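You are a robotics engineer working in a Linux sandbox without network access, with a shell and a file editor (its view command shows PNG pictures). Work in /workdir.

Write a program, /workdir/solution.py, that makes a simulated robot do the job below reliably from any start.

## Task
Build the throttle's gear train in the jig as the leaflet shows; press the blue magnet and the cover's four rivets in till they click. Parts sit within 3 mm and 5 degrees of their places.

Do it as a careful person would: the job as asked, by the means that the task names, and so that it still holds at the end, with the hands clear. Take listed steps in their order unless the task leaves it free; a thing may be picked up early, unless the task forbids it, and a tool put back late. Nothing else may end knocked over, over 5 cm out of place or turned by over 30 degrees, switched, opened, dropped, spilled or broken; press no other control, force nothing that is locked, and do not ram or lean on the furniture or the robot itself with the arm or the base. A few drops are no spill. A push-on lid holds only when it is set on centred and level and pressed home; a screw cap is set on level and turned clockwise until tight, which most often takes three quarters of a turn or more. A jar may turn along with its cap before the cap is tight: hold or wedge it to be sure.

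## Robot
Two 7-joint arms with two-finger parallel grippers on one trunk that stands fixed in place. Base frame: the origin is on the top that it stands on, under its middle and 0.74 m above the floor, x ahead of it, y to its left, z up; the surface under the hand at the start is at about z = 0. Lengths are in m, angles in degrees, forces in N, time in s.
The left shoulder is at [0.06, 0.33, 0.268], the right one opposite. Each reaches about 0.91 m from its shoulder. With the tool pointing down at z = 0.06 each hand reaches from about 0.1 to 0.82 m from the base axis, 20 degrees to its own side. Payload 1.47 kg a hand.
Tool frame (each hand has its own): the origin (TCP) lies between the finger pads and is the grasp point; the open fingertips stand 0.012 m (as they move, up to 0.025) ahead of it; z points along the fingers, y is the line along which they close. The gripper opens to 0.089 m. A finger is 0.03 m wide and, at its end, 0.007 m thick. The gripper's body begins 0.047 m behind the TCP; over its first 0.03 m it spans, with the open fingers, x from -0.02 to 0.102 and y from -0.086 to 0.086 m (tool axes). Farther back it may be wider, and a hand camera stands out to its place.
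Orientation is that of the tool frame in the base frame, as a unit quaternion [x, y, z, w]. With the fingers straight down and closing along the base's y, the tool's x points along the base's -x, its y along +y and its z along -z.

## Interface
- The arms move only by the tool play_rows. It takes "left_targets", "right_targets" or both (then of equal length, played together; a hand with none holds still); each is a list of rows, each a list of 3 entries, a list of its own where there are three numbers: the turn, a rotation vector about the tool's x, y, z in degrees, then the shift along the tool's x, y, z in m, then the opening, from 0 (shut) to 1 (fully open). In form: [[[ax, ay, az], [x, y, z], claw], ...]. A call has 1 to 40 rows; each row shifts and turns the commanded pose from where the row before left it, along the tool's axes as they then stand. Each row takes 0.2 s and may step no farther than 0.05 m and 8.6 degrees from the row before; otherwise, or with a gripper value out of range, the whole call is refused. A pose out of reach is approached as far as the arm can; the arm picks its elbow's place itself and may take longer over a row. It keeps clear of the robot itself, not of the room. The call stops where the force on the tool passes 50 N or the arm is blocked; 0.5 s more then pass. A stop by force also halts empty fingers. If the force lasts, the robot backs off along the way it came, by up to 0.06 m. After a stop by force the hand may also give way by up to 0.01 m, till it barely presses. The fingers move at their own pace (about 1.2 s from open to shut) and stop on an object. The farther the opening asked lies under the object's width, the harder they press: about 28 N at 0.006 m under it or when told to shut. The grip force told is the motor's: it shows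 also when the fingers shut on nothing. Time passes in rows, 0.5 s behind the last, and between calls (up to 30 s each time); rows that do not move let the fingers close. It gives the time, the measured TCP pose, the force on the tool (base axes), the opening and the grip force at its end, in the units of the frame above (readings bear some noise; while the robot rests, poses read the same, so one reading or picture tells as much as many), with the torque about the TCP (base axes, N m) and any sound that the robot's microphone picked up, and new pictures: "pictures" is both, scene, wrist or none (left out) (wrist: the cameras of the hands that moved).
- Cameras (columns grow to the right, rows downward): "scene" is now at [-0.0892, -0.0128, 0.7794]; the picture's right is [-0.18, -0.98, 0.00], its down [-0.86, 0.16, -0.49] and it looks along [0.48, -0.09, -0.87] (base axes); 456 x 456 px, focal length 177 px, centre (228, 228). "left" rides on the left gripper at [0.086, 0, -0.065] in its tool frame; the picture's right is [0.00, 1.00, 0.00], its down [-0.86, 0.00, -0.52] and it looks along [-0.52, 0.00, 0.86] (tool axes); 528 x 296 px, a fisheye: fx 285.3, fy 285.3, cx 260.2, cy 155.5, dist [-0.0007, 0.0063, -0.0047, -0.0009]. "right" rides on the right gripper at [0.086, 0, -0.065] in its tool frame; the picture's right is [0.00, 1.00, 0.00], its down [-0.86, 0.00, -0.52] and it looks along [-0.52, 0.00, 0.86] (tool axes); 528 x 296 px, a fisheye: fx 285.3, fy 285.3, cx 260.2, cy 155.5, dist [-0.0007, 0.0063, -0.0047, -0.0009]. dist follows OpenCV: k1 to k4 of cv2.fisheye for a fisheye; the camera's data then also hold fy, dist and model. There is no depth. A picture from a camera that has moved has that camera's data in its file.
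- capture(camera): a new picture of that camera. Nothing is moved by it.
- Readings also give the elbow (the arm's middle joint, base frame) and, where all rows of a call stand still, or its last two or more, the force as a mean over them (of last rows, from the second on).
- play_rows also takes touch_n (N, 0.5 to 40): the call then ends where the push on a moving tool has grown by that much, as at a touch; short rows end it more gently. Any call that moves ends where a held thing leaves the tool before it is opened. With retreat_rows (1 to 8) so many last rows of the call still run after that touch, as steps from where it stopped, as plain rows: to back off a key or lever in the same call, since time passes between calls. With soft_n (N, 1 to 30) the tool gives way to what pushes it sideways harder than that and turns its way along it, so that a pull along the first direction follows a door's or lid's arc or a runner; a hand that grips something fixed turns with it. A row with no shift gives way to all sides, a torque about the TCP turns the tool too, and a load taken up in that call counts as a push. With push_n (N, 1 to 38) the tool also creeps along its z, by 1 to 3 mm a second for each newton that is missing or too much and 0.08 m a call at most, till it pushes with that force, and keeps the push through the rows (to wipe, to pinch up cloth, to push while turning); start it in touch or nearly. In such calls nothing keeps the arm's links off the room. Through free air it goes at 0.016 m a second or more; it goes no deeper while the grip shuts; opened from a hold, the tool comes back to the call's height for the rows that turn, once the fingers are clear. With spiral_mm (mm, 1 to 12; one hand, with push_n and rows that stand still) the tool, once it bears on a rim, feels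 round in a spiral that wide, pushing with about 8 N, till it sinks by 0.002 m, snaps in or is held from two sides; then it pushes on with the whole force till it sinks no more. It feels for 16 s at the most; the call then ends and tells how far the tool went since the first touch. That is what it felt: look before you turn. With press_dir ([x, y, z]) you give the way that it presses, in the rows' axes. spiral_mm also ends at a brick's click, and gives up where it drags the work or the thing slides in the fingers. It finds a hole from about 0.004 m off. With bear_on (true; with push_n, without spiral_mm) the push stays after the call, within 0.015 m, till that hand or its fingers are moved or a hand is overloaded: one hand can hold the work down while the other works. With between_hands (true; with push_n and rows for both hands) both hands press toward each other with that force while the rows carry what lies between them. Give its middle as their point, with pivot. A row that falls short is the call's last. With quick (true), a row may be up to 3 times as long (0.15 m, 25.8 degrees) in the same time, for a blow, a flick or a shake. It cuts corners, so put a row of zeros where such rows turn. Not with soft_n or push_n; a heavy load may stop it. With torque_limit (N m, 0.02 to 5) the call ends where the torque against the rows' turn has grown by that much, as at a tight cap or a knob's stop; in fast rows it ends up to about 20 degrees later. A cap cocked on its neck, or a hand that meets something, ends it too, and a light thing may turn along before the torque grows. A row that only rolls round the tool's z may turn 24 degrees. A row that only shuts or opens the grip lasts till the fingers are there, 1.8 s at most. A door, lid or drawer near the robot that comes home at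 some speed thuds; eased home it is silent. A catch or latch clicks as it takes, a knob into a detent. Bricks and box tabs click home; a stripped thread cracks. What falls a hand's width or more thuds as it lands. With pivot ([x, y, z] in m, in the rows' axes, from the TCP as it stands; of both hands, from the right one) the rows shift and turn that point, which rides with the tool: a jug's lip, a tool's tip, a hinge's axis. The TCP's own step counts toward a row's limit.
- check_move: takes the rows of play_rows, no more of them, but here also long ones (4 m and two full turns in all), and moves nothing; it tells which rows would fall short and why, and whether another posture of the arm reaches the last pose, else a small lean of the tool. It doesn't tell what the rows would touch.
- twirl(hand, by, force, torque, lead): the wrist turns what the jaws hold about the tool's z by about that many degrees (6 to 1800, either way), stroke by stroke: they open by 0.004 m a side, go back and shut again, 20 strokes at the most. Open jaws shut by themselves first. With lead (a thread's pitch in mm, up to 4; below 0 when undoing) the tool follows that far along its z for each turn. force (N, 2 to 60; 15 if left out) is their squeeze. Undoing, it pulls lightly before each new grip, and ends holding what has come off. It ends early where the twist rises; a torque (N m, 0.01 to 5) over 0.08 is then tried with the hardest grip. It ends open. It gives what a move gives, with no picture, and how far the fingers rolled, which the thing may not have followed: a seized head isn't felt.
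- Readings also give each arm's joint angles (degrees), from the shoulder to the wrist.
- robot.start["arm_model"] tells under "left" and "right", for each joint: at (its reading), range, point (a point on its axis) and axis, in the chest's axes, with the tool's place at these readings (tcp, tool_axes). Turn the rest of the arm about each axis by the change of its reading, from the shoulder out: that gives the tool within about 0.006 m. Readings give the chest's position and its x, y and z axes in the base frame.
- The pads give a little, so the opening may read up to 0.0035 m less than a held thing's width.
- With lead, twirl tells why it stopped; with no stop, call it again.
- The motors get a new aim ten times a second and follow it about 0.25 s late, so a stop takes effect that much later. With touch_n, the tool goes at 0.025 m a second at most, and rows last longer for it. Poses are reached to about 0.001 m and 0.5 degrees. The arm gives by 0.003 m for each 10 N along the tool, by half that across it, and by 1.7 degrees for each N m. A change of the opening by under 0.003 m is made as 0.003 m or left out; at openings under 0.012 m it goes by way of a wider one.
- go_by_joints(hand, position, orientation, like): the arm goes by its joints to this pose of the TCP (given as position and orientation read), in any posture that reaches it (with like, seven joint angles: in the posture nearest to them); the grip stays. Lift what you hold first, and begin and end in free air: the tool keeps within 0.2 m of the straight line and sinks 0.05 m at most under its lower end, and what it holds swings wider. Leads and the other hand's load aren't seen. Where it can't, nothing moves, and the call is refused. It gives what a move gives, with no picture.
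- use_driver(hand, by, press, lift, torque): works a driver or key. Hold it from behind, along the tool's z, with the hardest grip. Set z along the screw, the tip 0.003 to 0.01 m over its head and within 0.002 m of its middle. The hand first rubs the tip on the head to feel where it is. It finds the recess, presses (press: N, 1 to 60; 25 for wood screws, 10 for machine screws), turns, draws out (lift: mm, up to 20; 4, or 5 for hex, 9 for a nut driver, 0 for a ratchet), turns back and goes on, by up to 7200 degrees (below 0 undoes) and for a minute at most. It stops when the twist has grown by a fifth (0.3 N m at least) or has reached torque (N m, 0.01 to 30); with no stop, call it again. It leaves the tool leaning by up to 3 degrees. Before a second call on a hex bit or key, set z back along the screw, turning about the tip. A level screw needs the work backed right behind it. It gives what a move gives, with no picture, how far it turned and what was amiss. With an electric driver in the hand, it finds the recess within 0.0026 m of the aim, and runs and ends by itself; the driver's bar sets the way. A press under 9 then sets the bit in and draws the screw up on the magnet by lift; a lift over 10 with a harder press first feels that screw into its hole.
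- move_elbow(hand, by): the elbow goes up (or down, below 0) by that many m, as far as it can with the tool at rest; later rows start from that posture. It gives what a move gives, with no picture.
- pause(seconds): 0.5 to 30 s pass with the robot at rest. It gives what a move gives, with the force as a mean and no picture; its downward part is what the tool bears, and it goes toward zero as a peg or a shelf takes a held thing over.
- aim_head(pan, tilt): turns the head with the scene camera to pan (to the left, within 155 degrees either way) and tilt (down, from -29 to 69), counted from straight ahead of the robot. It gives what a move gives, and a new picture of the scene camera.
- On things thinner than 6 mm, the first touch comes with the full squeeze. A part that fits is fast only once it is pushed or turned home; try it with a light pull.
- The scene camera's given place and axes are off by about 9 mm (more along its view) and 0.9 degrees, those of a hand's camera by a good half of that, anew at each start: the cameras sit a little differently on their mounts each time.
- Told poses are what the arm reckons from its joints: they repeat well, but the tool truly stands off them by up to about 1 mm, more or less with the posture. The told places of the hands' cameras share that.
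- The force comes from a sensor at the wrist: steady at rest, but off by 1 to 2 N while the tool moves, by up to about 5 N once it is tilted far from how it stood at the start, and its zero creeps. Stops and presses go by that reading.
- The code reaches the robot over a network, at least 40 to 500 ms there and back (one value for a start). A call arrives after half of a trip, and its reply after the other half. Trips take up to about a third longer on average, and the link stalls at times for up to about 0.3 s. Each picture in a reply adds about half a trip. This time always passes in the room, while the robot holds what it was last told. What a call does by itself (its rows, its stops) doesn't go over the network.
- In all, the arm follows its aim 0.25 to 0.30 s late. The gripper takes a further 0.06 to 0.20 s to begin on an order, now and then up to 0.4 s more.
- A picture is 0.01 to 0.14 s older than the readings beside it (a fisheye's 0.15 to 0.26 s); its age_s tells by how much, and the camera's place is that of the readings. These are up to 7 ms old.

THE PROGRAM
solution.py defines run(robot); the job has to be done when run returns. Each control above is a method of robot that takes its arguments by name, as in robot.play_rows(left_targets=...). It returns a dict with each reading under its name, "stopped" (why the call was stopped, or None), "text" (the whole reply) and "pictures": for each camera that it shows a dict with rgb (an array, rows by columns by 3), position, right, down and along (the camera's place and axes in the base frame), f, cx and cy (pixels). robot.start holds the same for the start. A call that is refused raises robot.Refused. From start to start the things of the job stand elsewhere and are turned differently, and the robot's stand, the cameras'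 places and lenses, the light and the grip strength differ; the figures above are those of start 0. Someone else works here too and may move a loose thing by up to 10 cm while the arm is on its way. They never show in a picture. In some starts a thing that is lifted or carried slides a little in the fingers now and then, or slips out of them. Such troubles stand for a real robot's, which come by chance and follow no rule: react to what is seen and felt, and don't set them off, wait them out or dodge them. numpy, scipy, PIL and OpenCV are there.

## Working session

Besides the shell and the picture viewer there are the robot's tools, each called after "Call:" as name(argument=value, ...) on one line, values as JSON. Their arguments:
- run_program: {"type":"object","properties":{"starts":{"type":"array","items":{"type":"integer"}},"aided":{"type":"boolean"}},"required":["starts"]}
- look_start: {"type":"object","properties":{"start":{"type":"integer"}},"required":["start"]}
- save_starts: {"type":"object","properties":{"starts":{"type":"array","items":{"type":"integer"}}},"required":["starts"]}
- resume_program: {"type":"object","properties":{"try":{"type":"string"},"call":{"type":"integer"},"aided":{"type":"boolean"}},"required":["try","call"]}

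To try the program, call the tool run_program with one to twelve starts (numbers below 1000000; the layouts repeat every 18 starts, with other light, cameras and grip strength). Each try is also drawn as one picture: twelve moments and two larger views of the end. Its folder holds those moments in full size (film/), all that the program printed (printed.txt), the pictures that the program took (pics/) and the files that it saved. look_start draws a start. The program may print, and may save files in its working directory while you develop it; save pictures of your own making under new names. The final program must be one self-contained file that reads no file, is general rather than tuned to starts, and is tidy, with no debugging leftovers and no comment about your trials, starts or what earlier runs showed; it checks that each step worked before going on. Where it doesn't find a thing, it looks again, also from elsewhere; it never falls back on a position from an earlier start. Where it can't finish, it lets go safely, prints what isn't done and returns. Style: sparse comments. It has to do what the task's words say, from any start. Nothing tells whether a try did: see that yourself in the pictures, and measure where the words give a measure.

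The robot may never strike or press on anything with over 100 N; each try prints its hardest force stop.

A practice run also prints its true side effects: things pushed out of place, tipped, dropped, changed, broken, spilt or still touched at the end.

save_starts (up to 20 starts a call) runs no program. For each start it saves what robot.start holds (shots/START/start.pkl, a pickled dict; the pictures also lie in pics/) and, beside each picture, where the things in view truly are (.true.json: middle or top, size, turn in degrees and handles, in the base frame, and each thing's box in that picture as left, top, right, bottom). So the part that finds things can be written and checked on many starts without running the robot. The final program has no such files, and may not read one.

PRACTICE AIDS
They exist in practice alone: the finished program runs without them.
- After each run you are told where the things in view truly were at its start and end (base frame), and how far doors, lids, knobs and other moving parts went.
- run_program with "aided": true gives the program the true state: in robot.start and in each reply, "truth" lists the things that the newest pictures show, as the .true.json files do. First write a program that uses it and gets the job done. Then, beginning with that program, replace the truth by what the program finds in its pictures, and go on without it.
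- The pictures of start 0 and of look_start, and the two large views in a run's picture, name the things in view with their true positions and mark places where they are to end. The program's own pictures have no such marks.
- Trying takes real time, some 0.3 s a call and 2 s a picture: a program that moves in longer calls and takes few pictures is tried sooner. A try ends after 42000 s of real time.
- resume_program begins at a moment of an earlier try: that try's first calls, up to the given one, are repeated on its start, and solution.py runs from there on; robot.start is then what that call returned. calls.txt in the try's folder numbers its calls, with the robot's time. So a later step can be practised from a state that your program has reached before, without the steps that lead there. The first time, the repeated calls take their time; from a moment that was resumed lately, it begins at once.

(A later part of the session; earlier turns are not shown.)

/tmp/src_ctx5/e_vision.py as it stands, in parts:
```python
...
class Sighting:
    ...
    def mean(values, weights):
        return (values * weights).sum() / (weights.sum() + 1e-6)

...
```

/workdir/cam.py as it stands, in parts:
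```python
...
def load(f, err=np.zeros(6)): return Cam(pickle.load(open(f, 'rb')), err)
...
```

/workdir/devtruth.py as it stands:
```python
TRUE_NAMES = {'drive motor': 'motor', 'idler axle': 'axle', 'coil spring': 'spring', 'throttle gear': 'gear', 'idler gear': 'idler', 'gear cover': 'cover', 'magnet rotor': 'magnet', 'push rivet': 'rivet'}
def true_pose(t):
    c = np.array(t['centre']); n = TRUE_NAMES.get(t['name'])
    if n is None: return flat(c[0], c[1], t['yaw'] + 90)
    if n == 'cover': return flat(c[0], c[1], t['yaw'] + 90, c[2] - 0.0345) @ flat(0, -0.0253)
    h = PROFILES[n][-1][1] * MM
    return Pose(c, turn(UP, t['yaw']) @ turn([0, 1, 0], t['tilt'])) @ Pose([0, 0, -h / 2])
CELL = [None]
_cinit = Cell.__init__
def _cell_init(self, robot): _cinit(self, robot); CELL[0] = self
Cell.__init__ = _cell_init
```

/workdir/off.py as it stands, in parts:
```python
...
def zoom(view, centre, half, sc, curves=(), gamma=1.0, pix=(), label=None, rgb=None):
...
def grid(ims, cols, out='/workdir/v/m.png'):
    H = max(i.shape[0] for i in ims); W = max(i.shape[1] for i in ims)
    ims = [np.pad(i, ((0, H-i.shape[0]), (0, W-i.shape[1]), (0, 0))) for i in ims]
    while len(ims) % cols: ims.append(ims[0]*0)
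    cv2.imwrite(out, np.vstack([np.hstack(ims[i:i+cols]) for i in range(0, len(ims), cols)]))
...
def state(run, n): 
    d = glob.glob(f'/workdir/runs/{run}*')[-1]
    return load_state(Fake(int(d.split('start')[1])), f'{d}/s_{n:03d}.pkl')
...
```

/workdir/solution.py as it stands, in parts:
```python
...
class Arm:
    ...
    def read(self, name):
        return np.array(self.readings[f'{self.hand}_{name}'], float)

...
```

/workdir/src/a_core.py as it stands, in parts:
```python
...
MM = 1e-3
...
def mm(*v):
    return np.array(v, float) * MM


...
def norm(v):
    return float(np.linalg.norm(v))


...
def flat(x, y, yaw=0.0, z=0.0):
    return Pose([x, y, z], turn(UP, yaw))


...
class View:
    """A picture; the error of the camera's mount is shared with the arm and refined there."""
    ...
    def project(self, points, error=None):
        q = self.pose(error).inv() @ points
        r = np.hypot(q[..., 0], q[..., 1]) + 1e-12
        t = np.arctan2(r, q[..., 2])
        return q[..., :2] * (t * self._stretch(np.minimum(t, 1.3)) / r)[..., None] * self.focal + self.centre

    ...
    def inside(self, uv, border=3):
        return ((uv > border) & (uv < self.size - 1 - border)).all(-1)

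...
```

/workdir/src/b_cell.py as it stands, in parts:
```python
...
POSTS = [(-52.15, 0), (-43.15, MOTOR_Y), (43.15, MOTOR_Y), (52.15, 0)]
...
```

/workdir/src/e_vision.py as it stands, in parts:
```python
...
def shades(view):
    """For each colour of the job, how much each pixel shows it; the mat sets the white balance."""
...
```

```bash
cd /workdir && grep -n "refused" -B8 -A6 runs/049_start1069/log.txt | cut -c1-220 | head -80; grep -n "not between" -B12 -A5 runs/049_start1075/log.txt | cut -c1-220
```

```text
528-385 t890.5 c162 r1551 r look<look<take<fetch   p [412.1, -133.9, 72.1] F [0.3, -0.2, 0.2] w 26.0 g None  taken
529-# hover rivet 0.98 1.0 [0.06 0.45 0.  ] err [-0.4  0.9 -0. ] tilt 90/90 yaw -115/64.0 True
530-386 t892.5 c162 r1553 r line<settle<take<fetch 1  p [412.7, -133.9, 62.2] F [0.2, -0.2, 0.0] w 26.0 g 0.0  
531-387 t895.3 c162 r1556 r line<take<fetch<fit_part 9 {'touch_n': 6} p [412.4, -133.7, 26.9] F [0.3, -0.2, 0.3] w 26.0 g 0.0  
532-388 t897.0 c162 r1558 r grip<take<fetch<fit_part 1  p [412.5, -133.8, 27.1] F [0.1, -0.3, 0.4] w 14.0 g 19.7  
533-389 t897.0 c162 r1560 r look<look<see_gripped<take   p [412.5, -133.8, 27.1] F [0.1, -0.3, 0.4] w 14.0 g None  taken
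534-# gripped v_389_see_gripped rivet 0.94 0.7 [0.5 0.  0.9] TRUE [-0.5  0.1 -0.9] tilt 90/90
535-390 t900.7 c162 r1565 r line<lift<take<fetch 9 {'touch_n': 10} p [412.7, -134.2, 72.2] F [0.1, -0.4, 0.2] w 14.0 g 19.4  
536:REFUSED go_by_joints a move was refused: it found no way there; nothing moved [79.06746671959604, -40.64070649177169, -0.3148365937656763, 149.42121736202014, -28.041221161982833, 53.84689463487134, -117.893709769631
537:REFUSED go_by_joints a move was refused: it found no way there; nothing moved [35.53373335979802, -3.2203532458858426, 0.4925817031171619, 151.71060868101006, -47.62061058099142, -4.176552682564331, -63.4968548848157
538-391 t904.4 c163 r1573 r swing_to<swing_to<swing_to<follow   p [416.0, -62.5, 77.3] F [0.2, -0.1, 0.0] w 14.0 g 19.7 J[ 13  15   2 153 -56 -33 -37] 
539:REFUSED go_by_joints a move was refused: it found no way there; nothing moved [35.53373335979802, -3.2203532458858426, 0.4925817031171619, 151.71060868101006, -47.62061058099142, -4.176552682564331, -63.4968548848157
540:# rivet: a move was refused: it found no way there; nothing moved
541-392 t907.7 c163 r1579 r line<lift<recover<fit_part 9 {'touch_n': 10} p [416.8, -63.4, 121.8] F [0.2, -0.1, -0.1] w 14.0 g 20.2  
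542:REFUSED go_by_joints a move was refused: it found no way there; nothing moved [79.06746671959604, -40.64070649177169, -0.3148365937656763, 149.42121736202014, -28.041221161982833, 53.84689463487134, -117.893709769631
543:REFUSED go_by_joints a move was refused: it found no way there; nothing moved [43.53373335979802, -16.570353245885844, 2.092581703117162, 149.06060868101008, -53.22061058099142, 12.47344731743567, -66.09685488481574]
544-393 t914.2 c166 r1592 r swing_to<swing_to<swing_to<follow   p [416.8, -17.3, 165.1] F [0.2, -0.1, 0.4] w 14.0 g 19.7 J[ 19  -4  10 148 -70  -9 -36] 
545-394 t915.9 c166 r1595 r swing_to<swing_to<swing_to<follow   p [376.4, 16.9, 223.2] F [0.1, -0.1, 0.1] w 14.0 g 19.3 J[ 43 -16   3 149 -53  12 -66] 
546-395 t919.0 c166 r1600 r swing_to<swing_to<follow<travel   p [199.4, -0.6, 291.2] F [0.1, 0.0, 0.1] w 14.0 g 19.9 J[  78  -41    1  150  -28   54 -118] 
547-396 t922.1 c166 r1605 r swing_to<follow<travel<carry   p [231.3, 150.2, 72.0] F [-0.4, -0.5, 0.2] w 14.0 g 19.5 J[  19   60   46   86   10   82 -125] 
548-397 t922.1 c166 r1607 r look<look<lay<empty_hands   p [231.3, 150.2, 72.0] F [-0.4, -0.5, 0.2] w 14.0 g None  taken
549-# held v_397_lay rivet 0.91 0.7 [-0.2  0.   0.1] 0.97 TRUE [-0.  -0.2 -0.4] tilt 90/90
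576-421 t823.0 c140 r1449 r look<look<look_at<inspect   p [258.6, -422.7, 76.8] F [-0.5, -0.5, 0.3] w 0.0 g None  taken
577-422 t828.0 c140 r1456 r swing_to<follow<travel<look_at   p [285.0, -368.3, 81.9] F [-0.4, -0.6, 0.2] w 0.0 g 23.5 J[ -1 -18   0 160 -12  56 -22] 
578-423 t828.0 c140 r1458 r look<look<look_at<inspect   p [285.0, -368.3, 81.9] F [-0.4, -0.6, 0.2] w 0.0 g None  taken
579-# inspect rivet 0.9 err [-0.3  0.3 -0. ] tilt 90/90 yaw 150/-31.0
580-# relay rivet right (14, 8) 8.4 48 [ 0.47 -0.13  0.01] 90
581-424 t851.4 c162 r1511 r grip<take<lay_anew<fetch 1  p [284.9, -368.3, 81.8] F [-0.4, -0.5, 0.2] w 25.9 g 0.2  
582-425 t852.9 c162 r1514 r swing_to<follow<travel<take   p [253.3, -379.5, 76.4] F [-0.6, -0.6, 0.0] w 25.9 g 0.1 J[-19 -11   0 156   6  64   7] 
583-426 t852.9 c162 r1516 r look<look<take<lay_anew   p [253.3, -379.5, 76.4] F [-0.6, -0.6, 0.0] w 25.9 g None  taken
584-# hover rivet 0.95 1.0 [-0.83  0.6   0.  ] err [-1.1  0.9 -0. ] tilt 90/90 yaw 150/-31.0 True
585-427 t854.3 c162 r1517 r line<settle<take<lay_anew 1  p [252.1, -378.9, 66.2] F [-0.5, -0.6, 0.2] w 25.9 g 0.0  
586-428 t856.9 c162 r1521 r line<take<lay_anew<fetch 9 {'touch_n': 6} p [251.6, -378.6, 31.1] F [-0.3, -0.5, 0.2] w 25.9 g 0.0  
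587-429 t858.5 c162 r1523 r grip<take<lay_anew<fetch 1  p [251.8, -378.6, 31.2] F [-0.4, -0.5, 0.2] w 6.1 g 0.1  
588:# rivet: the rivet is not between the fingers
589-430 t859.9 c162 r1526 r grip<recover<fit_part<run 1  p [251.8, -378.6, 31.2] F [-0.4, -0.5, 0.1] w 17.9 g 0.0  
590-431 t862.5 c162 r1530 r line<lift<recover<fit_part 9 {'touch_n': 10} p [252.0, -378.5, 75.6] F [-0.5, -0.4, 0.1] w 17.9 g 0.2  
591-# STATE 431 rivet
592-432 t866.2 c163 r1536 r swing_to<follow<travel<look_at   p [257.9, -342.3, 280.1] F [-0.5, -0.5, 0.1] w 17.9 g 0.1 J[ 29 -51   2 151 -26  96 120] 
593-433 t866.2 c163 r1538 r look<look<look_at<seek   p [257.9, -342.3, 280.1] F [-0.5, -0.5, 0.1] w 17.9 g None  taken
```

```bash
cd /workdir && cat src/f_survey.py final.py
```

```text
# ---------------------------------------------------------------- finding the parts

SURVEY = [(-130, 290), (90, 330), (100, 60), (-140, -20), (70, -270), (-130, -280)]
WIDER = [(-20, 450), (-20, -450), (-250, 130), (-250, -130), (150, -100), (-20, 170), (-20, -130),
         (220, 400), (220, -400), (-250, 450), (-250, -450)]
# The colour that gives a part away, the height of that patch and its area, in mm.
SIGNS = {'motor': ('brass', 58, 110), 'axle': ('grey', 3, 200), 'spring': ('brass', 6, 350),
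         'gear': ('orange', 8, 2400), 'magnet': ('blue', 7, 250), 'idler': ('white', 16, 1200),
         'cover': ('black', 35, 7500), 'rivet': ('red', 7, 240)}


def bench_spots(cell, places):
    return [spot for spot in (cell.jig @ mm(x, y, 0) for x, y in places) if on_bench(cell, spot)]


def find_leaflet(cell):
    """The leaflet's stand, by its lower edge and its corners against the mat."""
    jig = cell.fixtures['jig'] + cell.fixtures['plate']
    maps = [(view, (1 - 2 * shades(view)['mat']) * ~finger_mask(view) * ~silhouette(view, jig)) for view in cell.views]
    terms = []
    for length in (0.012, 0.06, 0.13):
        for ys, weight in ((range(-200, 201, 10), 1), ([-205, -195, 195, 205], 0.5), ([-230, -220, 220, 230], -0.5)):
            terms.append((maps, LEAFLET_SLOPE @ np.array([[0, y * MM, length] for y in ys]), weight))
    terms.append((maps, mm(*[(x, y, 0) for x in (-100, -108) for y in range(-200, 201, 10)]), -1.5))
    return match(terms, cell.jig @ flat(0.28, 0), (0.12, 0.25), 0.005, range(-24, 25, 2))


def patches(cell, view, part):
    """Where the part's colour shows and no known thing accounts for it."""
    colour, height, area = SIGNS[part.name]
    mask = showing(cell, view, colour) > (0.3 if colour == 'brass' else 0.5)
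    kin = [p for other in cell.parts if other.pose is not None and other is not part
           and (colour in other.colours or colour in PLAIN) for p in other.prisms()]
    if colour in PLAIN:
        kin += MAST + cell.bases() + cell.fixtures['jig'] + cell.fixtures['leaflet']
        kin += [(frame, size + mm(2, 1, 0, 0)) for frame, size in cell.fixtures['racks']]
        kin += cell.fixtures['plate'] * (colour == 'black')
    mask &= ~silhouette(view, kin, 3 * MM) & ~finger_mask(view)
    joined = cv2.dilate(mask.astype(np.uint8), np.ones((3, 3)), iterations=2 * (colour == 'brass'))
    n, labels, _, centres = cv2.connectedComponentsWithStats(joined)
    sizes, out = np.bincount(labels[mask], minlength=n), []
    supports = cell.supports()
    for size, uv in zip(sizes[1:], centres[1:]):
        if size <= 5:
            continue
        ray = view.on_level(uv, np.arange(130, -1, -2)[:, None] * MM)
        floors = [0.0] + list(ray[distance(supports, ray) < 0, 2][:1])
        for floor in floors:
            point = view.on_level(uv, floor + height * MM)
            ratio = size * (norm(point - view.eye) / view.focal[0] / MM) ** 2 / area
            if 0.15 < ratio < 3 and angle(view.eye - point, UP) < 58 and on_bench(cell, point):
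                if not hidden(cell.fixtures['leaflet'], view.eye, point[None])[0]:
                    out.append((point, min(ratio, 1 / ratio)))
    return out


def best_views(cell, views, spot, part, count=3):
    """The nearest pictures that show the spot well."""
    around, ranked = ring(spot, 0.01, 6)[0], []
    for view in views:
        if view.inside(view.project(spot), 12):
            seen = cell.sight(view, around, view.width, [part]).mean()
            if seen > 0.3:
                ranked.append((norm(view.eye - spot) * (2 - seen) * (1 + angle(view.eye - spot, UP) / 90), view))
    return [view for _, view in sorted(ranked, key=lambda pair: pair[0])[:count]]


def search(cell, part, views):
    """The part's best match in pictures already taken, as (likeness, pose)."""
    groups = []
    for view in views:
        for point, weight in patches(cell, view, part):
            group = next((g for g in groups if norm(g[0] - point) < 0.015 + 0.3 * norm(part.middle)), None)
            if group is None:
                groups.append([point, weight])
            else:
                group[:] = (group[0] * group[1] + point * weight) / (group[1] + weight), group[1] + weight
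    found = []
    for spot, _ in sorted(groups, key=lambda g: -g[1])[:5]:
        good = best_views(cell, views, spot, part)
        if good:
            score, pose = locate(cell, part, good, spot, 0.012 + 0.6 * norm(part.middle))
            found.append((score - 0.25 * sum(norm(pose @ part.middle - p) < 0.02 for p in part.decoys), pose))
            if found[-1][0] > 0.85:
                break
    return max(found, key=lambda pair: pair[0], default=(0, None))


def search_all(cell):
    for part in cell.parts:
        if part.missing:
            score, pose = search(cell, part, cell.views)
            if score > 0.55:
                part.pose = pose


def review(cell, view):
    """Follows a loose part that has been shoved, and forgets the place of one that is gone."""
    for part in cell.parts:
        if part.pose is None or part.fitted or part.racked:
            continue
        middle, reach = part.pose @ part.middle, np.abs(part.outline()[:, 0]).max()
        if norm(middle - view.eye) < 0.45 and angle(view.eye - middle, UP) < 55:
            sighting = Sighting(cell, view, part, part.pose, reach + 3 * MM)
            if sighting.share > 0.6 and view.inside(view.project(middle), 20):
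                pose = sighting.slide(part.pose, reach)[1]
                score = likeness([sighting], pose)
                if score < 0.35:
                    print(f'the {part.name} is no longer where it was')
                    part.lose(middle)
                elif score > 0.7 and norm(pose.p - part.pose.p) > 8 * MM:
                    note('shoved', part.name, round(score, 2), np.round((pose.p - part.pose.p) / MM), versus(cell, part, pose))
                    part.pose = pose


def seek(cell, places, wanted):
    """Looks at one place after the other till the wanted parts are found."""
    for spot in bench_spots(cell, places):
        if not any(part.missing for part in wanted):
            break
        try:
            review(cell, cell.look_at(spot, 0.38, (0, 15, 30), avoid=[view.eye for view in cell.views]))
        except Trouble:
            continue
        search_all(cell)
    for part in wanted:
        part.sought = True


def find_lost(cell, needed):
    """Looks once for each part that has gone missing, and again for the one that is needed now."""
    needed.sought = False
    for part in cell.parts:
        if part.missing and not part.sought:
            near = [(cell.jig.inv() @ part.last_seen)[:2] / MM + (ahead, 0) for ahead in (0, 0, -90, 90)
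                    if part.last_seen is not None]
            cell.views = []
            seek(cell, near + SURVEY + WIDER, [part])
    if needed.missing:
        needed.decoys, needed.searches = (), needed.searches + 1
        raise (Trouble if needed.searches < 5 else Halt)(f'the {needed.name} is nowhere to be seen')


def survey(cell):
    cell.fixtures['racks'] = placed(cell.jig, HOLDER + RACK)
    round_parts = ['gear', 'idler', 'magnet', 'spring', 'motor', 'axle'] + 4 * ['rivet']
    cell.parts = [Cover()] + [Part(name) for name in round_parts]
    axle = cell.part('axle')
    axle.pose, axle.racked = cell.jig @ Pose(AXLE_STAND), True
    for places in (SURVEY, WIDER):
        for spot in bench_spots(cell, places):
            try:
                cell.look_at(spot, 0.41, (0, 15))
            except Trouble as trouble:
                print('survey:', trouble)
        score, leaflet = find_leaflet(cell)
        if score > 4:
            break
    else:
        raise Trouble('the leaflet was not found')
    cell.fixtures['leaflet'] = placed(leaflet, LEAFLET)
    search_all(cell)
    seek(cell, WIDER + SURVEY, cell.parts)
    cell.unseen = []
# builds the clean solution.py from src
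import glob, re, ast, sys
out=[]
for f in sorted(glob.glob('/workdir/src/*.py')):
    lines=[l for l in open(f).read().strip().split('\n') if not re.match(r'\s*(note\(|save_state\(|cell\.look\(arm\); note\()',l)]
    out.append('\n'.join(lines))
s='\n\n\n'.join(out)+'\n'
open('/workdir/solution.py','w').write(s)
tree=ast.parse(s)
for w in ('note','versus','slid','truth','CELL','save_state'):
    assert not re.search(r'\b'+w+r'\b\s*[(\[]',s), w
for i,l in enumerate(s.split('\n'),1):
    if len(l)>120: print('long',i,len(l),l.strip()[:60])
names=[n.name for n in ast.walk(tree) if isinstance(n,(ast.FunctionDef,ast.ClassDef))]+[t.id for n in tree.body if isinstance(n,ast.Assign) for x in n.targets for t in ast.walk(x) if isinstance(t,ast.Name)]
for n in names:
    if len(re.findall(r'\b'+n+r'\b',s))<2 and not n.startswith('__') and n!='run': print('unused',n)
for fn in ast.walk(tree):
    if isinstance(fn,ast.FunctionDef):
        st={n.id for n in ast.walk(fn) if isinstance(n,ast.Name) and isinstance(n.ctx,ast.Store)}|{a.arg for a in fn.args.args}
        ld={n.id for n in ast.walk(fn) if isinstance(n,ast.Name) and isinstance(n.ctx,ast.Load)}
        for n in st-ld-{'_','self'}: print('unused local',fn.name,n)
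print(len(s.split('\n')),'lines')
```

```bash
cd /workdir && cat src/e_vision.py
```

```text
# ---------------------------------------------------------------- seeing the parts

def ramp(x, middle, span):
    return np.clip(0.5 + (x - middle) / span, 0, 1).astype(np.float32)


def shades(view):
    """For each colour of the job, how much each pixel shows it; the mat sets the white balance."""
    if view.shades is None:
        r, g, b = view.rgb.astype(np.float32).transpose(2, 0, 1)
        mat = (b > 1.3 * r) & (g > 1.1 * r) & (b > g) & (b < 1.7 * g) & (g > 25)
        gain = [48, 76, 96] / np.median(view.rgb[mat], 0) if mat.mean() > 0.03 else 1
        colour = cv2.GaussianBlur((view.rgb * gain).astype(np.float32), (0, 0), 0.6)
        r, g, b = colour.transpose(2, 0, 1)
        warmth = (r - b) / (r + b + 20)
        core = cv2.GaussianBlur(colour * np.maximum(r - b, 0.1)[..., None] ** 2, (0, 0), 1.3)
        hue = (core[..., 1] - core[..., 2]) / np.maximum(core[..., 0] - core[..., 2], 1e-6)
        neutral = ramp(warmth, -0.15, 0.16) * (1 - ramp(warmth, 0.15, 0.15))
        unblurred = ramp(b / ndi.maximum_filter(b + 1, 7), 0.42, 0.3)
        view.shades = {
            'red': ramp(warmth, 0.25, 0.4) * (hue < 0.13),
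            'orange': ramp(warmth, 0.3, 0.4) * ramp(r, 60, 40) * (hue >= 0.13) * (hue < 0.54),
            'brass': ramp((r + g - 2 * b) / (r + g + 2 * b + 60), 0.11, 0.12) * ramp(b, 115, -30) * (hue >= 0.54),
            'blue': ramp((b - 1.2 * g - 0.3 * r) / (b + 25), 0.1, 0.22) * unblurred,
            'white': ramp(np.minimum(r, b), 105, 70) * neutral,
            'ivory': ramp(warmth, -0.1, 0.14) * ramp(warmth, 0.17, -0.1) * ramp(g, 40, 24),
            'grey': neutral * ramp(g, 40, 24),
            'black': ramp(75 - b - 1.5 * np.abs(b - r), 5, 36),
            'bright': ramp(g, 88, 24),
            'mat': 1 - ramp(warmth, -0.13, 0.14),
        }
    return view.shades


def showing(cell, view, colour):
    """The same for one colour, where before the jig's dark plate only a bright grey counts."""
    if colour not in ('grey', 'ivory'):
        return shades(view)[colour]
    return shades(view)[colour] * np.maximum(shades(view)['bright'], ~silhouette(view, cell.fixtures['plate'], 2 * MM))


def fill(image, uv, value, scale=1):
    corners = np.rint(((np.clip(uv, -3000, 3000) + 0.5) * scale - 0.5) * 16).astype(np.int32)
    cv2.fillConvexPoly(image, cv2.convexHull(corners), value, cv2.LINE_8, 4)


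def silhouette(view, prisms, grow=0.0):
    """The pixels that the prisms cover."""
    mask = np.zeros(view.grey.shape, np.uint8)
    around = np.round(ring((0, 0, 0), 1, 16)[1], 9)
    for frame, size in prisms:
        rim = np.sign(around) * size[:3] + around * (size[3] + grow)
        points = frame @ np.vstack([rim + UP * f * (size[2] + grow) for f in np.linspace(-1, 1, 5)])
        ahead = unit(points - view.eye) @ view.told.axis > 0.05
        if ahead.sum() > 2:
            fill(mask, view.project(points[ahead]), 1)
    return mask > 0


def finger_mask(view):
    near = silhouette(view, placed(view.tool, finger_prisms(view.width)), 3 * MM)
    dark = cv2.dilate((shades(view)['black'] > 0.5).astype(np.uint8), np.ones((3, 3))) > 0
    return near & dark


class Sighting:
    """The piece of a picture around a part, to be compared with drawings of that part."""

    def __init__(self, cell, view, part, pose, margin=8 * MM):
        self.view, self.part = view, part
        outline = pose @ part.outline()
        uv = view.project(outline)
        self.pixel = norm(outline.mean(0) - view.eye) / view.focal[0]
        self.low = np.clip(uv.min(0) - margin / self.pixel - 3, 0, view.size - 4).astype(int)
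        high = np.clip(uv.max(0) + margin / self.pixel + 4, self.low + 4, view.size).astype(int)
        box = np.s_[self.low[1]:high[1], self.low[0]:high[0]]
        self.seen = np.dstack([showing(cell, view, colour)[box] for colour in part.colours])
        probes, middle = 0.85 * outline + 0.15 * outline.mean(0), unit(outline.mean(0) - view.eye)

        def nearby(solids):
            return [(frame, size) for frame, size in solids
                    if norm(np.cross(frame.p - view.eye, middle)) < norm(size[:3]) + size[3] + 0.12]

        front = [solid for solid in nearby(cell.solids([part])) if hidden([solid], view.eye, probes[::3]).any()]
        covered = silhouette(view, front, MM)[box]
        if covered.any():
            near = outline[~hidden(placed(pose, part.shape), view.eye, outline)]
            pixels = np.argwhere(covered)[:, ::-1] + self.low
            depth = np.linalg.norm(near - view.eye, axis=1)[cKDTree(view.project(near)).query(pixels)[1]]
            grown = [(frame, size + mm(0, 0, 1, 1)) for frame, size in front]
            covered[covered] = hidden(grown, view.eye, view.eye + view.rays(pixels) * (depth[:, None] - 3 * MM))
        weight = 1.0 - (covered | finger_mask(view)[box])
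        coloured = [other for other in cell.parts if not set(other.colours) & set(PLAIN)]
        plain = [solid for solid in nearby(cell.solids([part] + coloured)) if solid not in cell.fixtures['plate']]
        behind = silhouette(view, plain, 1.5 * MM)[box]
        behind |= view.rays(np.mgrid[box][::-1].transpose(1, 2, 0))[..., 2] > -0.3
        doubt = [behind * (colour in PLAIN) | silhouette(view, cell.fixtures['plate'] * (colour == 'black'), MM)[box]
                 for colour in part.colours]
        self.weight = (weight[..., None] * (1 - 0.8 * np.dstack(doubt))).astype(np.float32)
        self.scale = 4 if weight.size < 6000 else 3 if weight.size < 20000 else 2
        drawn = self.draw(pose).max(2)
        self.share = float(view.inside(uv).mean() * (self.weight[..., 0] * drawn).sum() / (drawn.sum() + 1e-6))

    def draw(self, pose):
        h, w, n = self.seen.shape
        image = np.zeros((h * self.scale, w * self.scale, n), np.uint8)
        faces = self.part.faces(pose.inv() @ self.view.eye, pose.R[2])
        uv = self.view.project(pose @ np.vstack([face[0] for face in faces])) - self.low
        for (_, colour, amount), corners in zip(faces, np.split(uv, np.cumsum([len(face[0]) for face in faces]))):
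            if colour == 'through':
                ends = [cv2.convexHull(end.astype(np.float32)) for end in np.split(corners, 2)]
                area, corners = cv2.intersectConvexConvex(*ends)
                if area <= 0:
                    continue
            fill(image, corners.reshape(-1, 2), [255 * amount * (c == colour) for c in self.part.colours], self.scale)
        return cv2.resize(image, (w, h), interpolation=cv2.INTER_AREA).reshape(h, w, n) / np.float32(255)

    def residual(self, pose, blur):
        stride = max(1, int(blur * 1.3))
        return cv2.GaussianBlur((self.draw(pose) - self.seen) * self.weight, (0, 0), blur)[::stride, ::stride].ravel()

    def likeness(self, pose):
        """Overlap and total of drawing and picture near the part."""
        drawn = cv2.GaussianBlur(self.draw(pose), (0, 0), 0.8).reshape(self.seen.shape)
        border = int(3 * MM / self.pixel) + 1
        near = cv2.dilate((drawn.max(2) > 0.1).astype(np.uint8), np.ones((3, 3)), iterations=border)
        w = self.weight ** 2 * near[..., None]
        return np.array([2 * (w * drawn * self.seen).sum(), (w * (drawn ** 2 + self.seen ** 2)).sum() + 4])

    def slide(self, pose, reach):
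        """The pose shifted along the bench to where it matches best, and that match."""
        drawn, w = self.draw(pose), self.weight ** 2
        k = int(reach / self.pixel) + 1

        def correlate(a, b):
            return cv2.matchTemplate(cv2.copyMakeBorder(a, k, k, k, k, cv2.BORDER_CONSTANT), b, cv2.TM_CCORR)

        score = 2 * correlate(w * self.seen, drawn) - correlate(w, drawn ** 2)
        row, column = np.unravel_index(score.argmax(), score.shape)
        middle = pose @ self.part.middle
        shift = self.view.on_level(self.view.project(middle) + [column - k, row - k], middle[2]) - middle
        return float(score.max()), pose.moved(shift)


def likeness(sightings, pose):
    overlap, total = sum(s.likeness(pose) for s in sightings)
    return overlap / total


def fit(sightings, vary, spreads, blurs=(2.0, 0.9)):
    """The best pose of the family vary(x), where x is in mm or degrees and expected within spreads."""
    x, prior = np.zeros(len(spreads)), 1 / np.array(spreads, float)
    for blur in blurs:
        def residual(x):
            pose = vary(x)
            return np.concatenate([s.residual(pose, blur) for s in sightings] + [x * prior])

        r = residual(x)
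        for _ in range(7):
            J = np.stack([(residual(x + d) - residual(x - d)) / 0.8 for d in 0.4 * np.eye(len(x))], 1)
            step = np.linalg.solve(J.T @ J, -J.T @ r)
            trials = [(residual(x + f * step), x + f * step) for f in (2.2, 1, 0.4)]
            better, moved = min(trials, key=lambda trial: trial[0] @ trial[0])
            if better @ better >= r @ r:
                break
            r, x, change = better, moved, np.abs(moved - x).max()
            if change < 0.05 * blur:
                break
    return vary(x)


def nudged(part, pose, x, y, yaw=0.0, tilt=0.0, lift=0.0):
    """The pose shifted, turned and tipped about the part's middle, at the same height over the bench."""
    across = np.cross(UP, pose.axis) if abs(pose.axis[2]) < 0.999 else pose.R[:, 1]
    new = pose.turned(turn(UP, yaw) @ turn(across, tilt), pose @ part.middle)
    return new.moved(mm(x, y, lift) + UP * (part.lowest(pose) - part.lowest(new)))


def shifted(part, pose, x):
    return pose.turned(Rot.from_rotvec(x[3:], degrees=True).as_matrix(), pose @ part.middle).moved(x[:3] * MM)


def on_bench(cell, point):
    x, y, _ = (cell.jig.inv() @ point) / MM
    return BENCH[0] < x < BENCH[1] and BENCH[2] < y < BENCH[3] and point[0] > -0.03


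def possible(cell, part, pose):
    """A part rests on something, and reaches into nothing but its own place in the jig."""
    points, middle = pose @ part.outline(), pose @ part.middle
    if any(norm((cell.jig.inv() @ middle)[:2] - mm(*spot)) < 0.012 for spot in SEATS[part.name][0]):
        return True
    resting = min(points[:, 2].min(), distance(cell.solids([part]), points).min()) < 5 * MM
    return resting and on_bench(cell, middle) and distance(cell.supports() + cell.bases(), points).min() > -4 * MM


def fit_rests(cell, part, sightings, guesses, reach):
    """The most promising of the guesses, each fitted along its level, the likeliest first."""
    first, starts = max(sightings, key=lambda s: s.share / s.pixel), []
    for _, pose in sorted((first.slide(pose, reach) for pose in guesses), key=lambda pair: -pair[0]):
        alike = [p for p in starts if abs(p.axis[2] - pose.axis[2]) < 0.01 and abs(p.p[2] - pose.p[2]) < MM]
        if len(alike) < 2 and all(p.angle_to(pose) > 60 for p in alike):
            starts.append(pose)
    rests = [fit(sightings, lambda x: nudged(part, pose, *x), [30, 30, 60], (2.0,)) for pose in starts]
    return sorted(rests, key=lambda pose: (1 - likeness(sightings, pose)) * (0.75 if part.usual(pose) else 1)
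                  + (not possible(cell, part, pose)))


def fit_freely(part, sightings, pose):
    """Fits height and tilt as well; a part that is nearly upright is taken to be so."""
    free = fit(sightings, lambda x: shifted(part, pose, x), [30] * 6)
    if not part.profile or angle(free.axis, UP) > 8:
        return free
    upright = free.turned(swing(free.axis, UP), free @ part.middle)
    upright = fit(sightings, lambda x: upright.moved(x * MM), [30] * 3, (0.9,))
    return upright if (1 - likeness(sightings, upright)) * 0.75 < 1 - likeness(sightings, free) else free


def locate(cell, part, views, spot, reach=0.012, perch=0.0):
    """Fits the part to the pictures near a spot, where it may be perched at a height; gives likeness and pose."""
    levels = cell.levels(spot)
    perched = perch and min(abs(perch - level) for level in levels) > 4 * MM
    guesses = [pose.moved((spot - pose @ part.middle) * [1, 1, 0] + UP * floor)
               for floor in ([perch] if perched else []) + levels[::-1] for pose in part.rests()]
    sightings = [Sighting(cell, view, part, guesses[0], reach + 0.5 * norm(part.middle)) for view in views]
    if max(s.share for s in sightings) < 0.1:
        return 0.0, guesses[0]
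    eyes = [view.eye - spot for view, s in zip(views, sightings) if s.share > 0.3]
    rests = fit_rests(cell, part, sightings, guesses, reach)
    sightings = [Sighting(cell, view, part, rests[0]) for view in views]
    best = fit(sightings, lambda x: nudged(part, rests[0], *x), [30, 30, 60], (0.9,))
    score, floor = likeness(sightings, best), part.lowest(best)
    if score > 0.4 and any(angle(a, b) > 18 for a in eyes for b in eyes):
        firm = min(abs(floor - level) for level in levels) < MM and possible(cell, part, best)
        plain = firm and part.usual(best)
        bar = (1 - score) * (0.65 if plain else 0.8 if firm else 1)
        others = [pose for k, pose in enumerate(rests) if k < 4 or part.usual(pose)]
        for pose in rests[:1] if plain and score > 0.96 or not part.profile else others:
            free = fit_freely(part, sightings, pose)
            odd = not firm or abs(part.lowest(free) - floor) > 2.5 * MM or angle(free.axis, best.axis) > 7
            miss = (1 - likeness(sightings, free)) * (0.75 if part.usual(free) and not plain else 1)
            if odd and part.lowest(free) > -2 * MM and miss < bar and possible(cell, part, free):
                best, bar = free, miss
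    shown = part.colours != ['grey'] or max(Sighting(cell, view, part, best).share for view in views) > 0.4
    return likeness(sightings, best) * (1 if shown and possible(cell, part, best) else 0.5), best
```

```bash
cd /workdir && python3 final.py && cp solution.py /tmp/clean_050.py && python3 -c "import ast;ast.parse(open('solution.py').read())" && grep -n "#" solution.py | grep -v -- "-----"
```

```text
unused local usual pose
unused local faces eye
unused local faces up
2279 lines
470:# The jig's frame lies on the bench under the throttle shaft; its y runs to the motor's pocket.
954:# Round parts from the foot up, as they stand when fitted: (z0, z1, radius, colour) in mm.
965:# How far the teeth show beyond each section's body.
967:# Tilts at which a round part can lie on the bench, the usual one first.
979:# Where each part goes, and the height of its foot as it first meets the jig, as it is let go and when it is home.
985:# Where something stands out of a fitted part's middle: the opening that clears it and the height of the face to feel.
1344:# The colour that gives a part away, the height of that patch and its area, in mm.
1506:# Sections of a part's profile that the fingers may hold, with a cost for each.
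1509:# Tilts at which a part may be put down to be taken anew, the best first.
1855:    if low:  # so thin a part is only held with the fingertips right down on the bench
```

Call:
run_program(starts=[2010,2011,2012,2013,2014,2015])

```text
start 2010: the program ran to its end; ended at 994 s after 498 calls; force stops 0; side effects: none; picture: runs/050_start2010/film.png
truly, at the start (base frame, m): drive motor middle [0.35, -0.152, 0.032], turned 138.0 degrees; idler axle middle [0.3, 0.295, 0.029], turned -90.0 degrees; coil spring middle [0.358, -0.036, 0.006], turned 168.0 degrees; throttle gear middle [0.058, 0.136, 0.008], turned -122.0 degrees; idler gear middle [0.225, 0.314, 0.014], turned 103.0 degrees; gear cover middle [0.347, -0.341, 0.035], turned 51.0 degrees; magnet rotor middle [0.047, -0.094, 0.007], turned -140.0 degrees; push rivet middle [0.179, -0.119, 0.007], turned 42.0 degrees; push rivet middle [0.128, -0.242, 0.007], turned -30.0 degrees; push rivet middle [0.282, -0.177, 0.007], turned 47.0 degrees; push rivet middle [0.415, -0.21, 0.007], turned 53.0 degrees; gear train leaflet middle [0.54, 0.074, 0.133], turned -79.0 degrees
truly, at the end (base frame, m): gear cover middle [0.26, -0.027, 0.113], turned -90.0 degrees; push rivet middle [0.217, 0.009, 0.102], turned -165.0 degrees; push rivet middle [0.303, 0.009, 0.102], turned 40.0 degrees; push rivet middle [0.312, -0.053, 0.102], turned 0.0 degrees; push rivet middle [0.208, -0.053, 0.102], turned 145.0 degrees
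The gear train is built; the magnet and all four rivets clicked.

start 2011: the program ran to its end; ended at 935 s after 496 calls; force stops 0; side effects: none; picture: runs/050_start2011/film.png
truly, at the start (base frame, m): drive motor middle [0.467, 0.273, 0.032], turned 16.0 degrees; idler axle middle [0.4, 0.345, 0.029], turned -90.0 degrees; coil spring middle [0.206, 0.163, 0.006], turned -76.0 degrees; throttle gear middle [0.301, 0.267, 0.008], turned -63.0 degrees; idler gear middle [0.312, 0.252, 0.02], turned 122.0 degrees; gear cover middle [0.448, -0.122, 0.035], turned 20.0 degrees; magnet rotor middle [0.165, -0.053, 0.007], turned -86.0 degrees; push rivet middle [0.277, 0.046, 0.007], turned -128.0 degrees; push rivet middle [0.259, -0.383, 0.007], turned -31.0 degrees; push rivet middle [0.387, -0.297, 0.007], turned 11.0 degrees; push rivet middle [0.501, -0.248, 0.007], turned 110.0 degrees; gear train leaflet middle [0.662, 0.115, 0.133], turned -86.0 degrees
truly, at the end (base frame, m): gear cover middle [0.36, 0.023, 0.113], turned -90.0 degrees; push rivet middle [0.412, -0.003, 0.102], turned -16.0 degrees; push rivet middle [0.308, -0.003, 0.102], turned -77.0 degrees; push rivet middle [0.403, 0.059, 0.102], turned -1.0 degrees; push rivet middle [0.317, 0.059, 0.102], turned -157.0 degrees
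The gear train is built; the magnet and all four rivets clicked.

start 2012: the program ran to its end; ended at 890 s after 426 calls; force stops 0; side effects: none; picture: runs/050_start2012/film.png
truly, at the start (base frame, m): drive motor middle [0.359, -0.003, 0.032], turned 33.0 degrees; idler axle middle [0.4, 0.195, 0.029], turned -90.0 degrees; coil spring middle [0.408, 0.31, 0.006], turned 121.0 degrees; throttle gear middle [0.319, 0.189, 0.008], turned -177.0 degrees; idler gear middle [0.24, 0.208, 0.014], turned -73.0 degrees; gear cover middle [0.418, -0.425, 0.035], turned 179.0 degrees; magnet rotor middle [0.211, -0.191, 0.007], turned 5.0 degrees; push rivet middle [0.303, -0.505, 0.007], turned 104.0 degrees; push rivet middle [0.442, -0.29, 0.007], turned -111.0 degrees; push rivet middle [0.246, -0.339, 0.007], turned -72.0 degrees; push rivet middle [0.438, -0.209, 0.01], turned -18.0 degrees; gear train leaflet middle [0.641, -0.232, 0.133], turned -91.0 degrees
truly, at the end (base frame, m): gear cover middle [0.36, -0.127, 0.113], turned -90.0 degrees; push rivet middle [0.317, -0.091, 0.102], turned 168.0 degrees; push rivet middle [0.403, -0.091, 0.102], turned 22.0 degrees; push rivet middle [0.412, -0.153, 0.102], turned 45.0 degrees; push rivet middle [0.308, -0.153, 0.102], turned 124.0 degrees
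The gear train is built; the magnet and all four rivets clicked.

start 2013: the program ran to its end; ended at 1082 s after 476 calls; force stops 0; side effects: none; picture: runs/050_start2013/film.png
truly, at the start (base frame, m): drive motor middle [0.302, 0.261, 0.032], turned -78.0 degrees; idler axle middle [0.4, 0.445, 0.029], turned -90.0 degrees; coil spring middle [0.273, 0.133, 0.006], turned 162.0 degrees; throttle gear middle [0.475, 0.37, 0.008], turned -9.0 degrees; idler gear middle [0.507, 0.199, 0.014], turned -57.0 degrees; gear cover middle [0.448, -0.201, 0.035], turned 58.0 degrees; magnet rotor middle [0.265, 0.076, 0.007], turned 35.0 degrees; push rivet middle [0.452, -0.051, 0.007], turned 104.0 degrees; push rivet middle [0.188, -0.023, 0.007], turned 66.0 degrees; push rivet middle [0.236, 0.231, 0.007], turned -25.0 degrees; push rivet middle [0.181, 0.185, 0.007], turned -54.0 degrees
truly, at the end (base frame, m): gear cover middle [0.36, 0.123, 0.113], turned -90.0 degrees; push rivet middle [0.308, 0.097, 0.102], turned -178.0 degrees; push rivet middle [0.317, 0.159, 0.102], turned -156.0 degrees; push rivet middle [0.412, 0.097, 0.102], turned -39.0 degrees
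The gear train is built; the magnet and all four rivets clicked.

start 2014: the program ran to its end; ended at 842 s after 459 calls; force stops 0; side effects: none; picture: runs/050_start2014/film.png
truly, at the start (base frame, m): drive motor middle [0.158, 0.219, 0.032], turned 10.0 degrees; idler axle middle [0.4, 0.345, 0.029], turned -90.0 degrees; coil spring middle [0.524, 0.17, 0.006], turned -48.0 degrees; throttle gear middle [0.317, 0.232, 0.008], turned -44.0 degrees; idler gear middle [0.285, -0.013, 0.014], turned -86.0 degrees; gear cover middle [0.456, -0.134, 0.035], turned -147.0 degrees; magnet rotor middle [0.227, -0.232, 0.007], turned -5.0 degrees; push rivet middle [0.518, 0.088, 0.007], turned 143.0 degrees; push rivet middle [0.498, 0.005, 0.007], turned -169.0 degrees; push rivet middle [0.144, -0.101, 0.007], turned -100.0 degrees; push rivet middle [0.226, 0.019, 0.007], turned -6.0 degrees; gear train leaflet middle [0.676, -0.059, 0.133], turned -93.0 degrees
truly, at the end (base frame, m): gear cover middle [0.36, 0.023, 0.113], turned -90.0 degrees; push rivet middle [0.308, -0.003, 0.102], turned 147.0 degrees; push rivet middle [0.317, 0.059, 0.102], turned -162.0 degrees; push rivet middle [0.412, -0.003, 0.102], turned 16.0 degrees
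The gear train is built; the magnet and all four rivets clicked.

start 2015: the program ran to its end; ended at 1200 s after 505 calls; force stops 0; side effects: none; picture: runs/050_start2015/film.png
truly, at the start (base frame, m): drive motor middle [0.143, 0.185, 0.032], turned 35.0 degrees; idler axle middle [0.3, 0.445, 0.029], turned -90.0 degrees; coil spring middle [0.106, -0.025, 0.006], turned -157.0 degrees; throttle gear middle [0.167, 0.404, 0.008], turned -85.0 degrees; idler gear middle [0.348, 0.381, 0.014], turned -111.0 degrees; gear cover middle [0.409, -0.176, 0.035], turned -44.0 degrees; magnet rotor middle [0.086, 0.057, 0.007], turned -34.0 degrees; push rivet middle [0.072, 0.162, 0.007], turned -12.0 degrees; push rivet middle [0.278, -0.172, 0.007], turned 18.0 degrees; push rivet middle [0.137, 0.028, 0.007], turned 58.0 degrees; push rivet middle [0.333, -0.041, 0.007], turned 173.0 degrees; gear train leaflet middle [0.544, 0.152, 0.133], turned -87.0 degrees
truly, at the end (base frame, m): gear cover middle [0.26, 0.123, 0.113], turned -90.0 degrees; push rivet middle [0.217, 0.159, 0.102], turned -157.0 degrees; push rivet middle [0.208, 0.097, 0.102], turned 180.0 degrees; push rivet middle [0.303, 0.159, 0.102], turned 35.0 degrees; push rivet middle [0.312, 0.097, 0.102], turned -58.0 degrees
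The gear train is built; the magnet and all four rivets clicked.
```

```bash
cd /workdir && ls runs/050_start2013/pics | tail -4; ls runs/050_start2013/film; tail -12 runs/050_start2013/calls.txt | cut -c1-160; cat runs/050_start2013/pics/$(ls runs/050_start2013/pics | grep json | tail -1) | head -c 600; grep -c -i "click\|snap" runs/050_*/calls.txt
```

```text
507_right.json
507_right.png
513_right.json
513_right.png
00_0s.png
01_44s.png
02_72s.png
03_116s.png
04_186s.png
05_262s.png
06_326s.png
07_454s.png
08_634s.png
09_836s.png
10_929s.png
11_1082s.png
465 1064.6 s play_rows
466 1065.8 s play_rows
467 1067.1 s play_rows
468 1068.3 s play_rows
469 1069.6 s play_rows
470 1070.8 s play_rows
471 1072.1 s play_rows
472 1073.3 s play_rows
473 1075.6 s play_rows
474 1077.2 s go_by_joints
475 1079.3 s go_by_joints
476 1082.1 s go_by_joints
{"position": [0.1931, 0.1274, 0.1887], "right": [-0.255, 0.967, 0.0007], "down": [0.4655, 0.1222, 0.8765], "along": [0.8475, 0.2239, -0.4813], "f": 285.3, "cx": 260.2, "cy": 155.5, "fy": 285.3, "dist": [-0.0007, 0.0063, -0.0047, -0.0009], "model": "fisheye", "age_s": 0.226}runs/050_start2010/calls.txt:0
runs/050_start2011/calls.txt:0
runs/050_start2012/calls.txt:0
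runs/050_start2013/calls.txt:0
runs/050_start2014/calls.txt:0
runs/050_start2015/calls.txt:0
```

```bash
cd /workdir && cat > chk.py <<'E'
# for each try of a run: the picture nearest the jig after the idler went in (cover still off), and the last one
import sys, glob, json, numpy as np, cv2
rows=[]
for d in sorted(glob.glob(f'runs/{sys.argv[1]}_start*')):
    fs=[f for f in sorted(glob.glob(d+'/pics/*.png')) if 'scene' not in f]
    last=cv2.imread(fs[-1]); J=[json.load(open(f[:-3]+'json')) for f in fs]
    best=None
    for f in fs:
        im=cv2.imread(f).astype(int); b,g,r=im[...,0],im[...,1],im[...,2]
        o=((r>1.6*g)&(g>1.3*b)&(r>90)); bl=(b>1.5*g)&(b>2.2*r)&(b>60)
        if o.sum()>1200 and bl.sum()>150 and np.hypot(*(np.argwhere(o).mean(0)-np.argwhere(bl).mean(0)))<45: best=f
    a=cv2.imread(best) if best else last*0
    row=np.hstack([a,last])[::-1,::-1].copy(); cv2.putText(row,d[5:],(4,16),0,0.55,(0,255,255),1); rows.append(row)
cv2.imwrite('v/m.png',np.vstack(rows))
E
python3 chk.py 050
```

```text
(no output)
```

View /workdir/v/m.png

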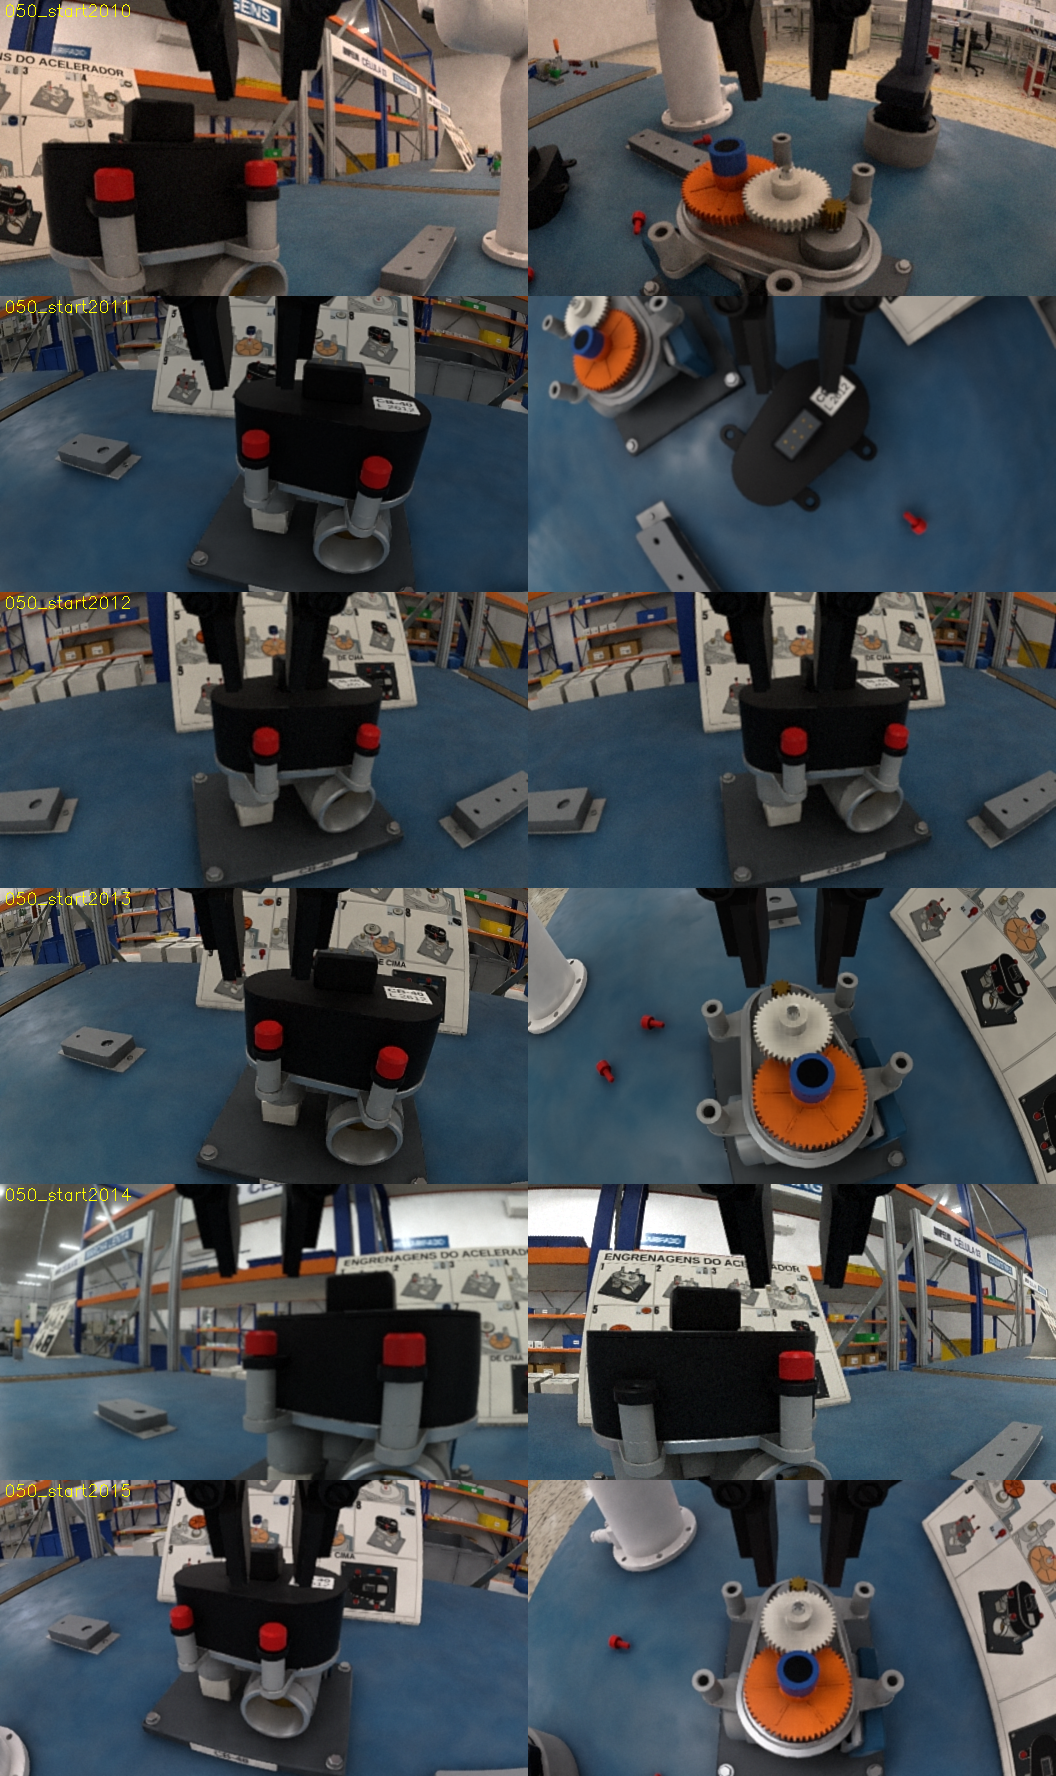

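```bash
cd /workdir && cat > chk.py <<'E'
# per try: last view of the open gear train, then the latest clear view of each of the four posts
from off import *
import json
JIGS={0:(360,-53,0),1:(310,-103,0),2:(310,-3,0),3:(310,47,0),4:(360,47,0),5:(360,-53,0),6:(360,-3,0),7:(260,-53,0),8:(260,47,0),9:(360,-53,0),11:(260,97,0),12:(260,-53,0),13:(360,-3,0),14:(360,-153,0),15:(360,97,0),16:(360,-3,0),17:(260,97,0)}
j10=state('047_start1072',int(sorted(glob.glob('runs/047_start1072/s_*.pkl'))[0][-7:-4])).jig
rows=[]
for d in sorted(glob.glob(f'runs/{sys.argv[1]}_start*')):
    n=int(d.split('start')[1])%18; jig=j10 if n==10 else flat(JIGS[n][0]*MM,JIGS[n][1]*MM)
    V=[]
    for f in sorted(glob.glob(d+'/pics/*.png')):
        if 'scene' in f: continue
        p=json.load(open(f[:-3]+'json')); p['rgb']=cv2.imread(f)[...,::-1].copy(); v=View(p,np.zeros(6)); v.name=f.split('/')[-1][:-4]; V.append(v)
    def has(v,point,colour,r=14):
        uv=v.project(point)
        if not v.inside(uv,r+2) or norm(v.eye-point)>0.36: return False
        c,rw=uv.astype(int); return shades(v)[colour][rw-r:rw+r,c-r:c+r].mean()>0.12
    def crop(v,point,size):
        half=size/norm(v.eye-point)*v.focal[0]; return cv2.resize(zoom(v,point,half,130/half,gamma=0.75,label=f'{d[-4:]} {v.name}'),(260,260))
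    c=jig@mm(0,25,98)
    op=[v for v in V if has(v,jig@mm(0,-15,98),'orange') and has(v,jig@mm(0,42,104),'white') and has(v,jig@mm(0,0,114),'blue',20) or has(v,jig@mm(0,-15,98),'orange') and has(v,jig@mm(0,42,104),'white') and norm(v.eye-c)<0.22]
    row=[crop(min(op[-3:],key=lambda v:norm(v.eye-c)),c,0.075) if op else np.zeros((260,260,3),np.uint8)]
    for x,y in POSTS:
        p=jig@mm(x,y,108); ok=[v for v in V if has(v,p,'red')]
        row.append(crop(ok[-1],p,0.03) if ok else row[0]*0)
    rows+=row
grid(rows,5)
E
python3 chk.py 050
```

```text
(no output)
```

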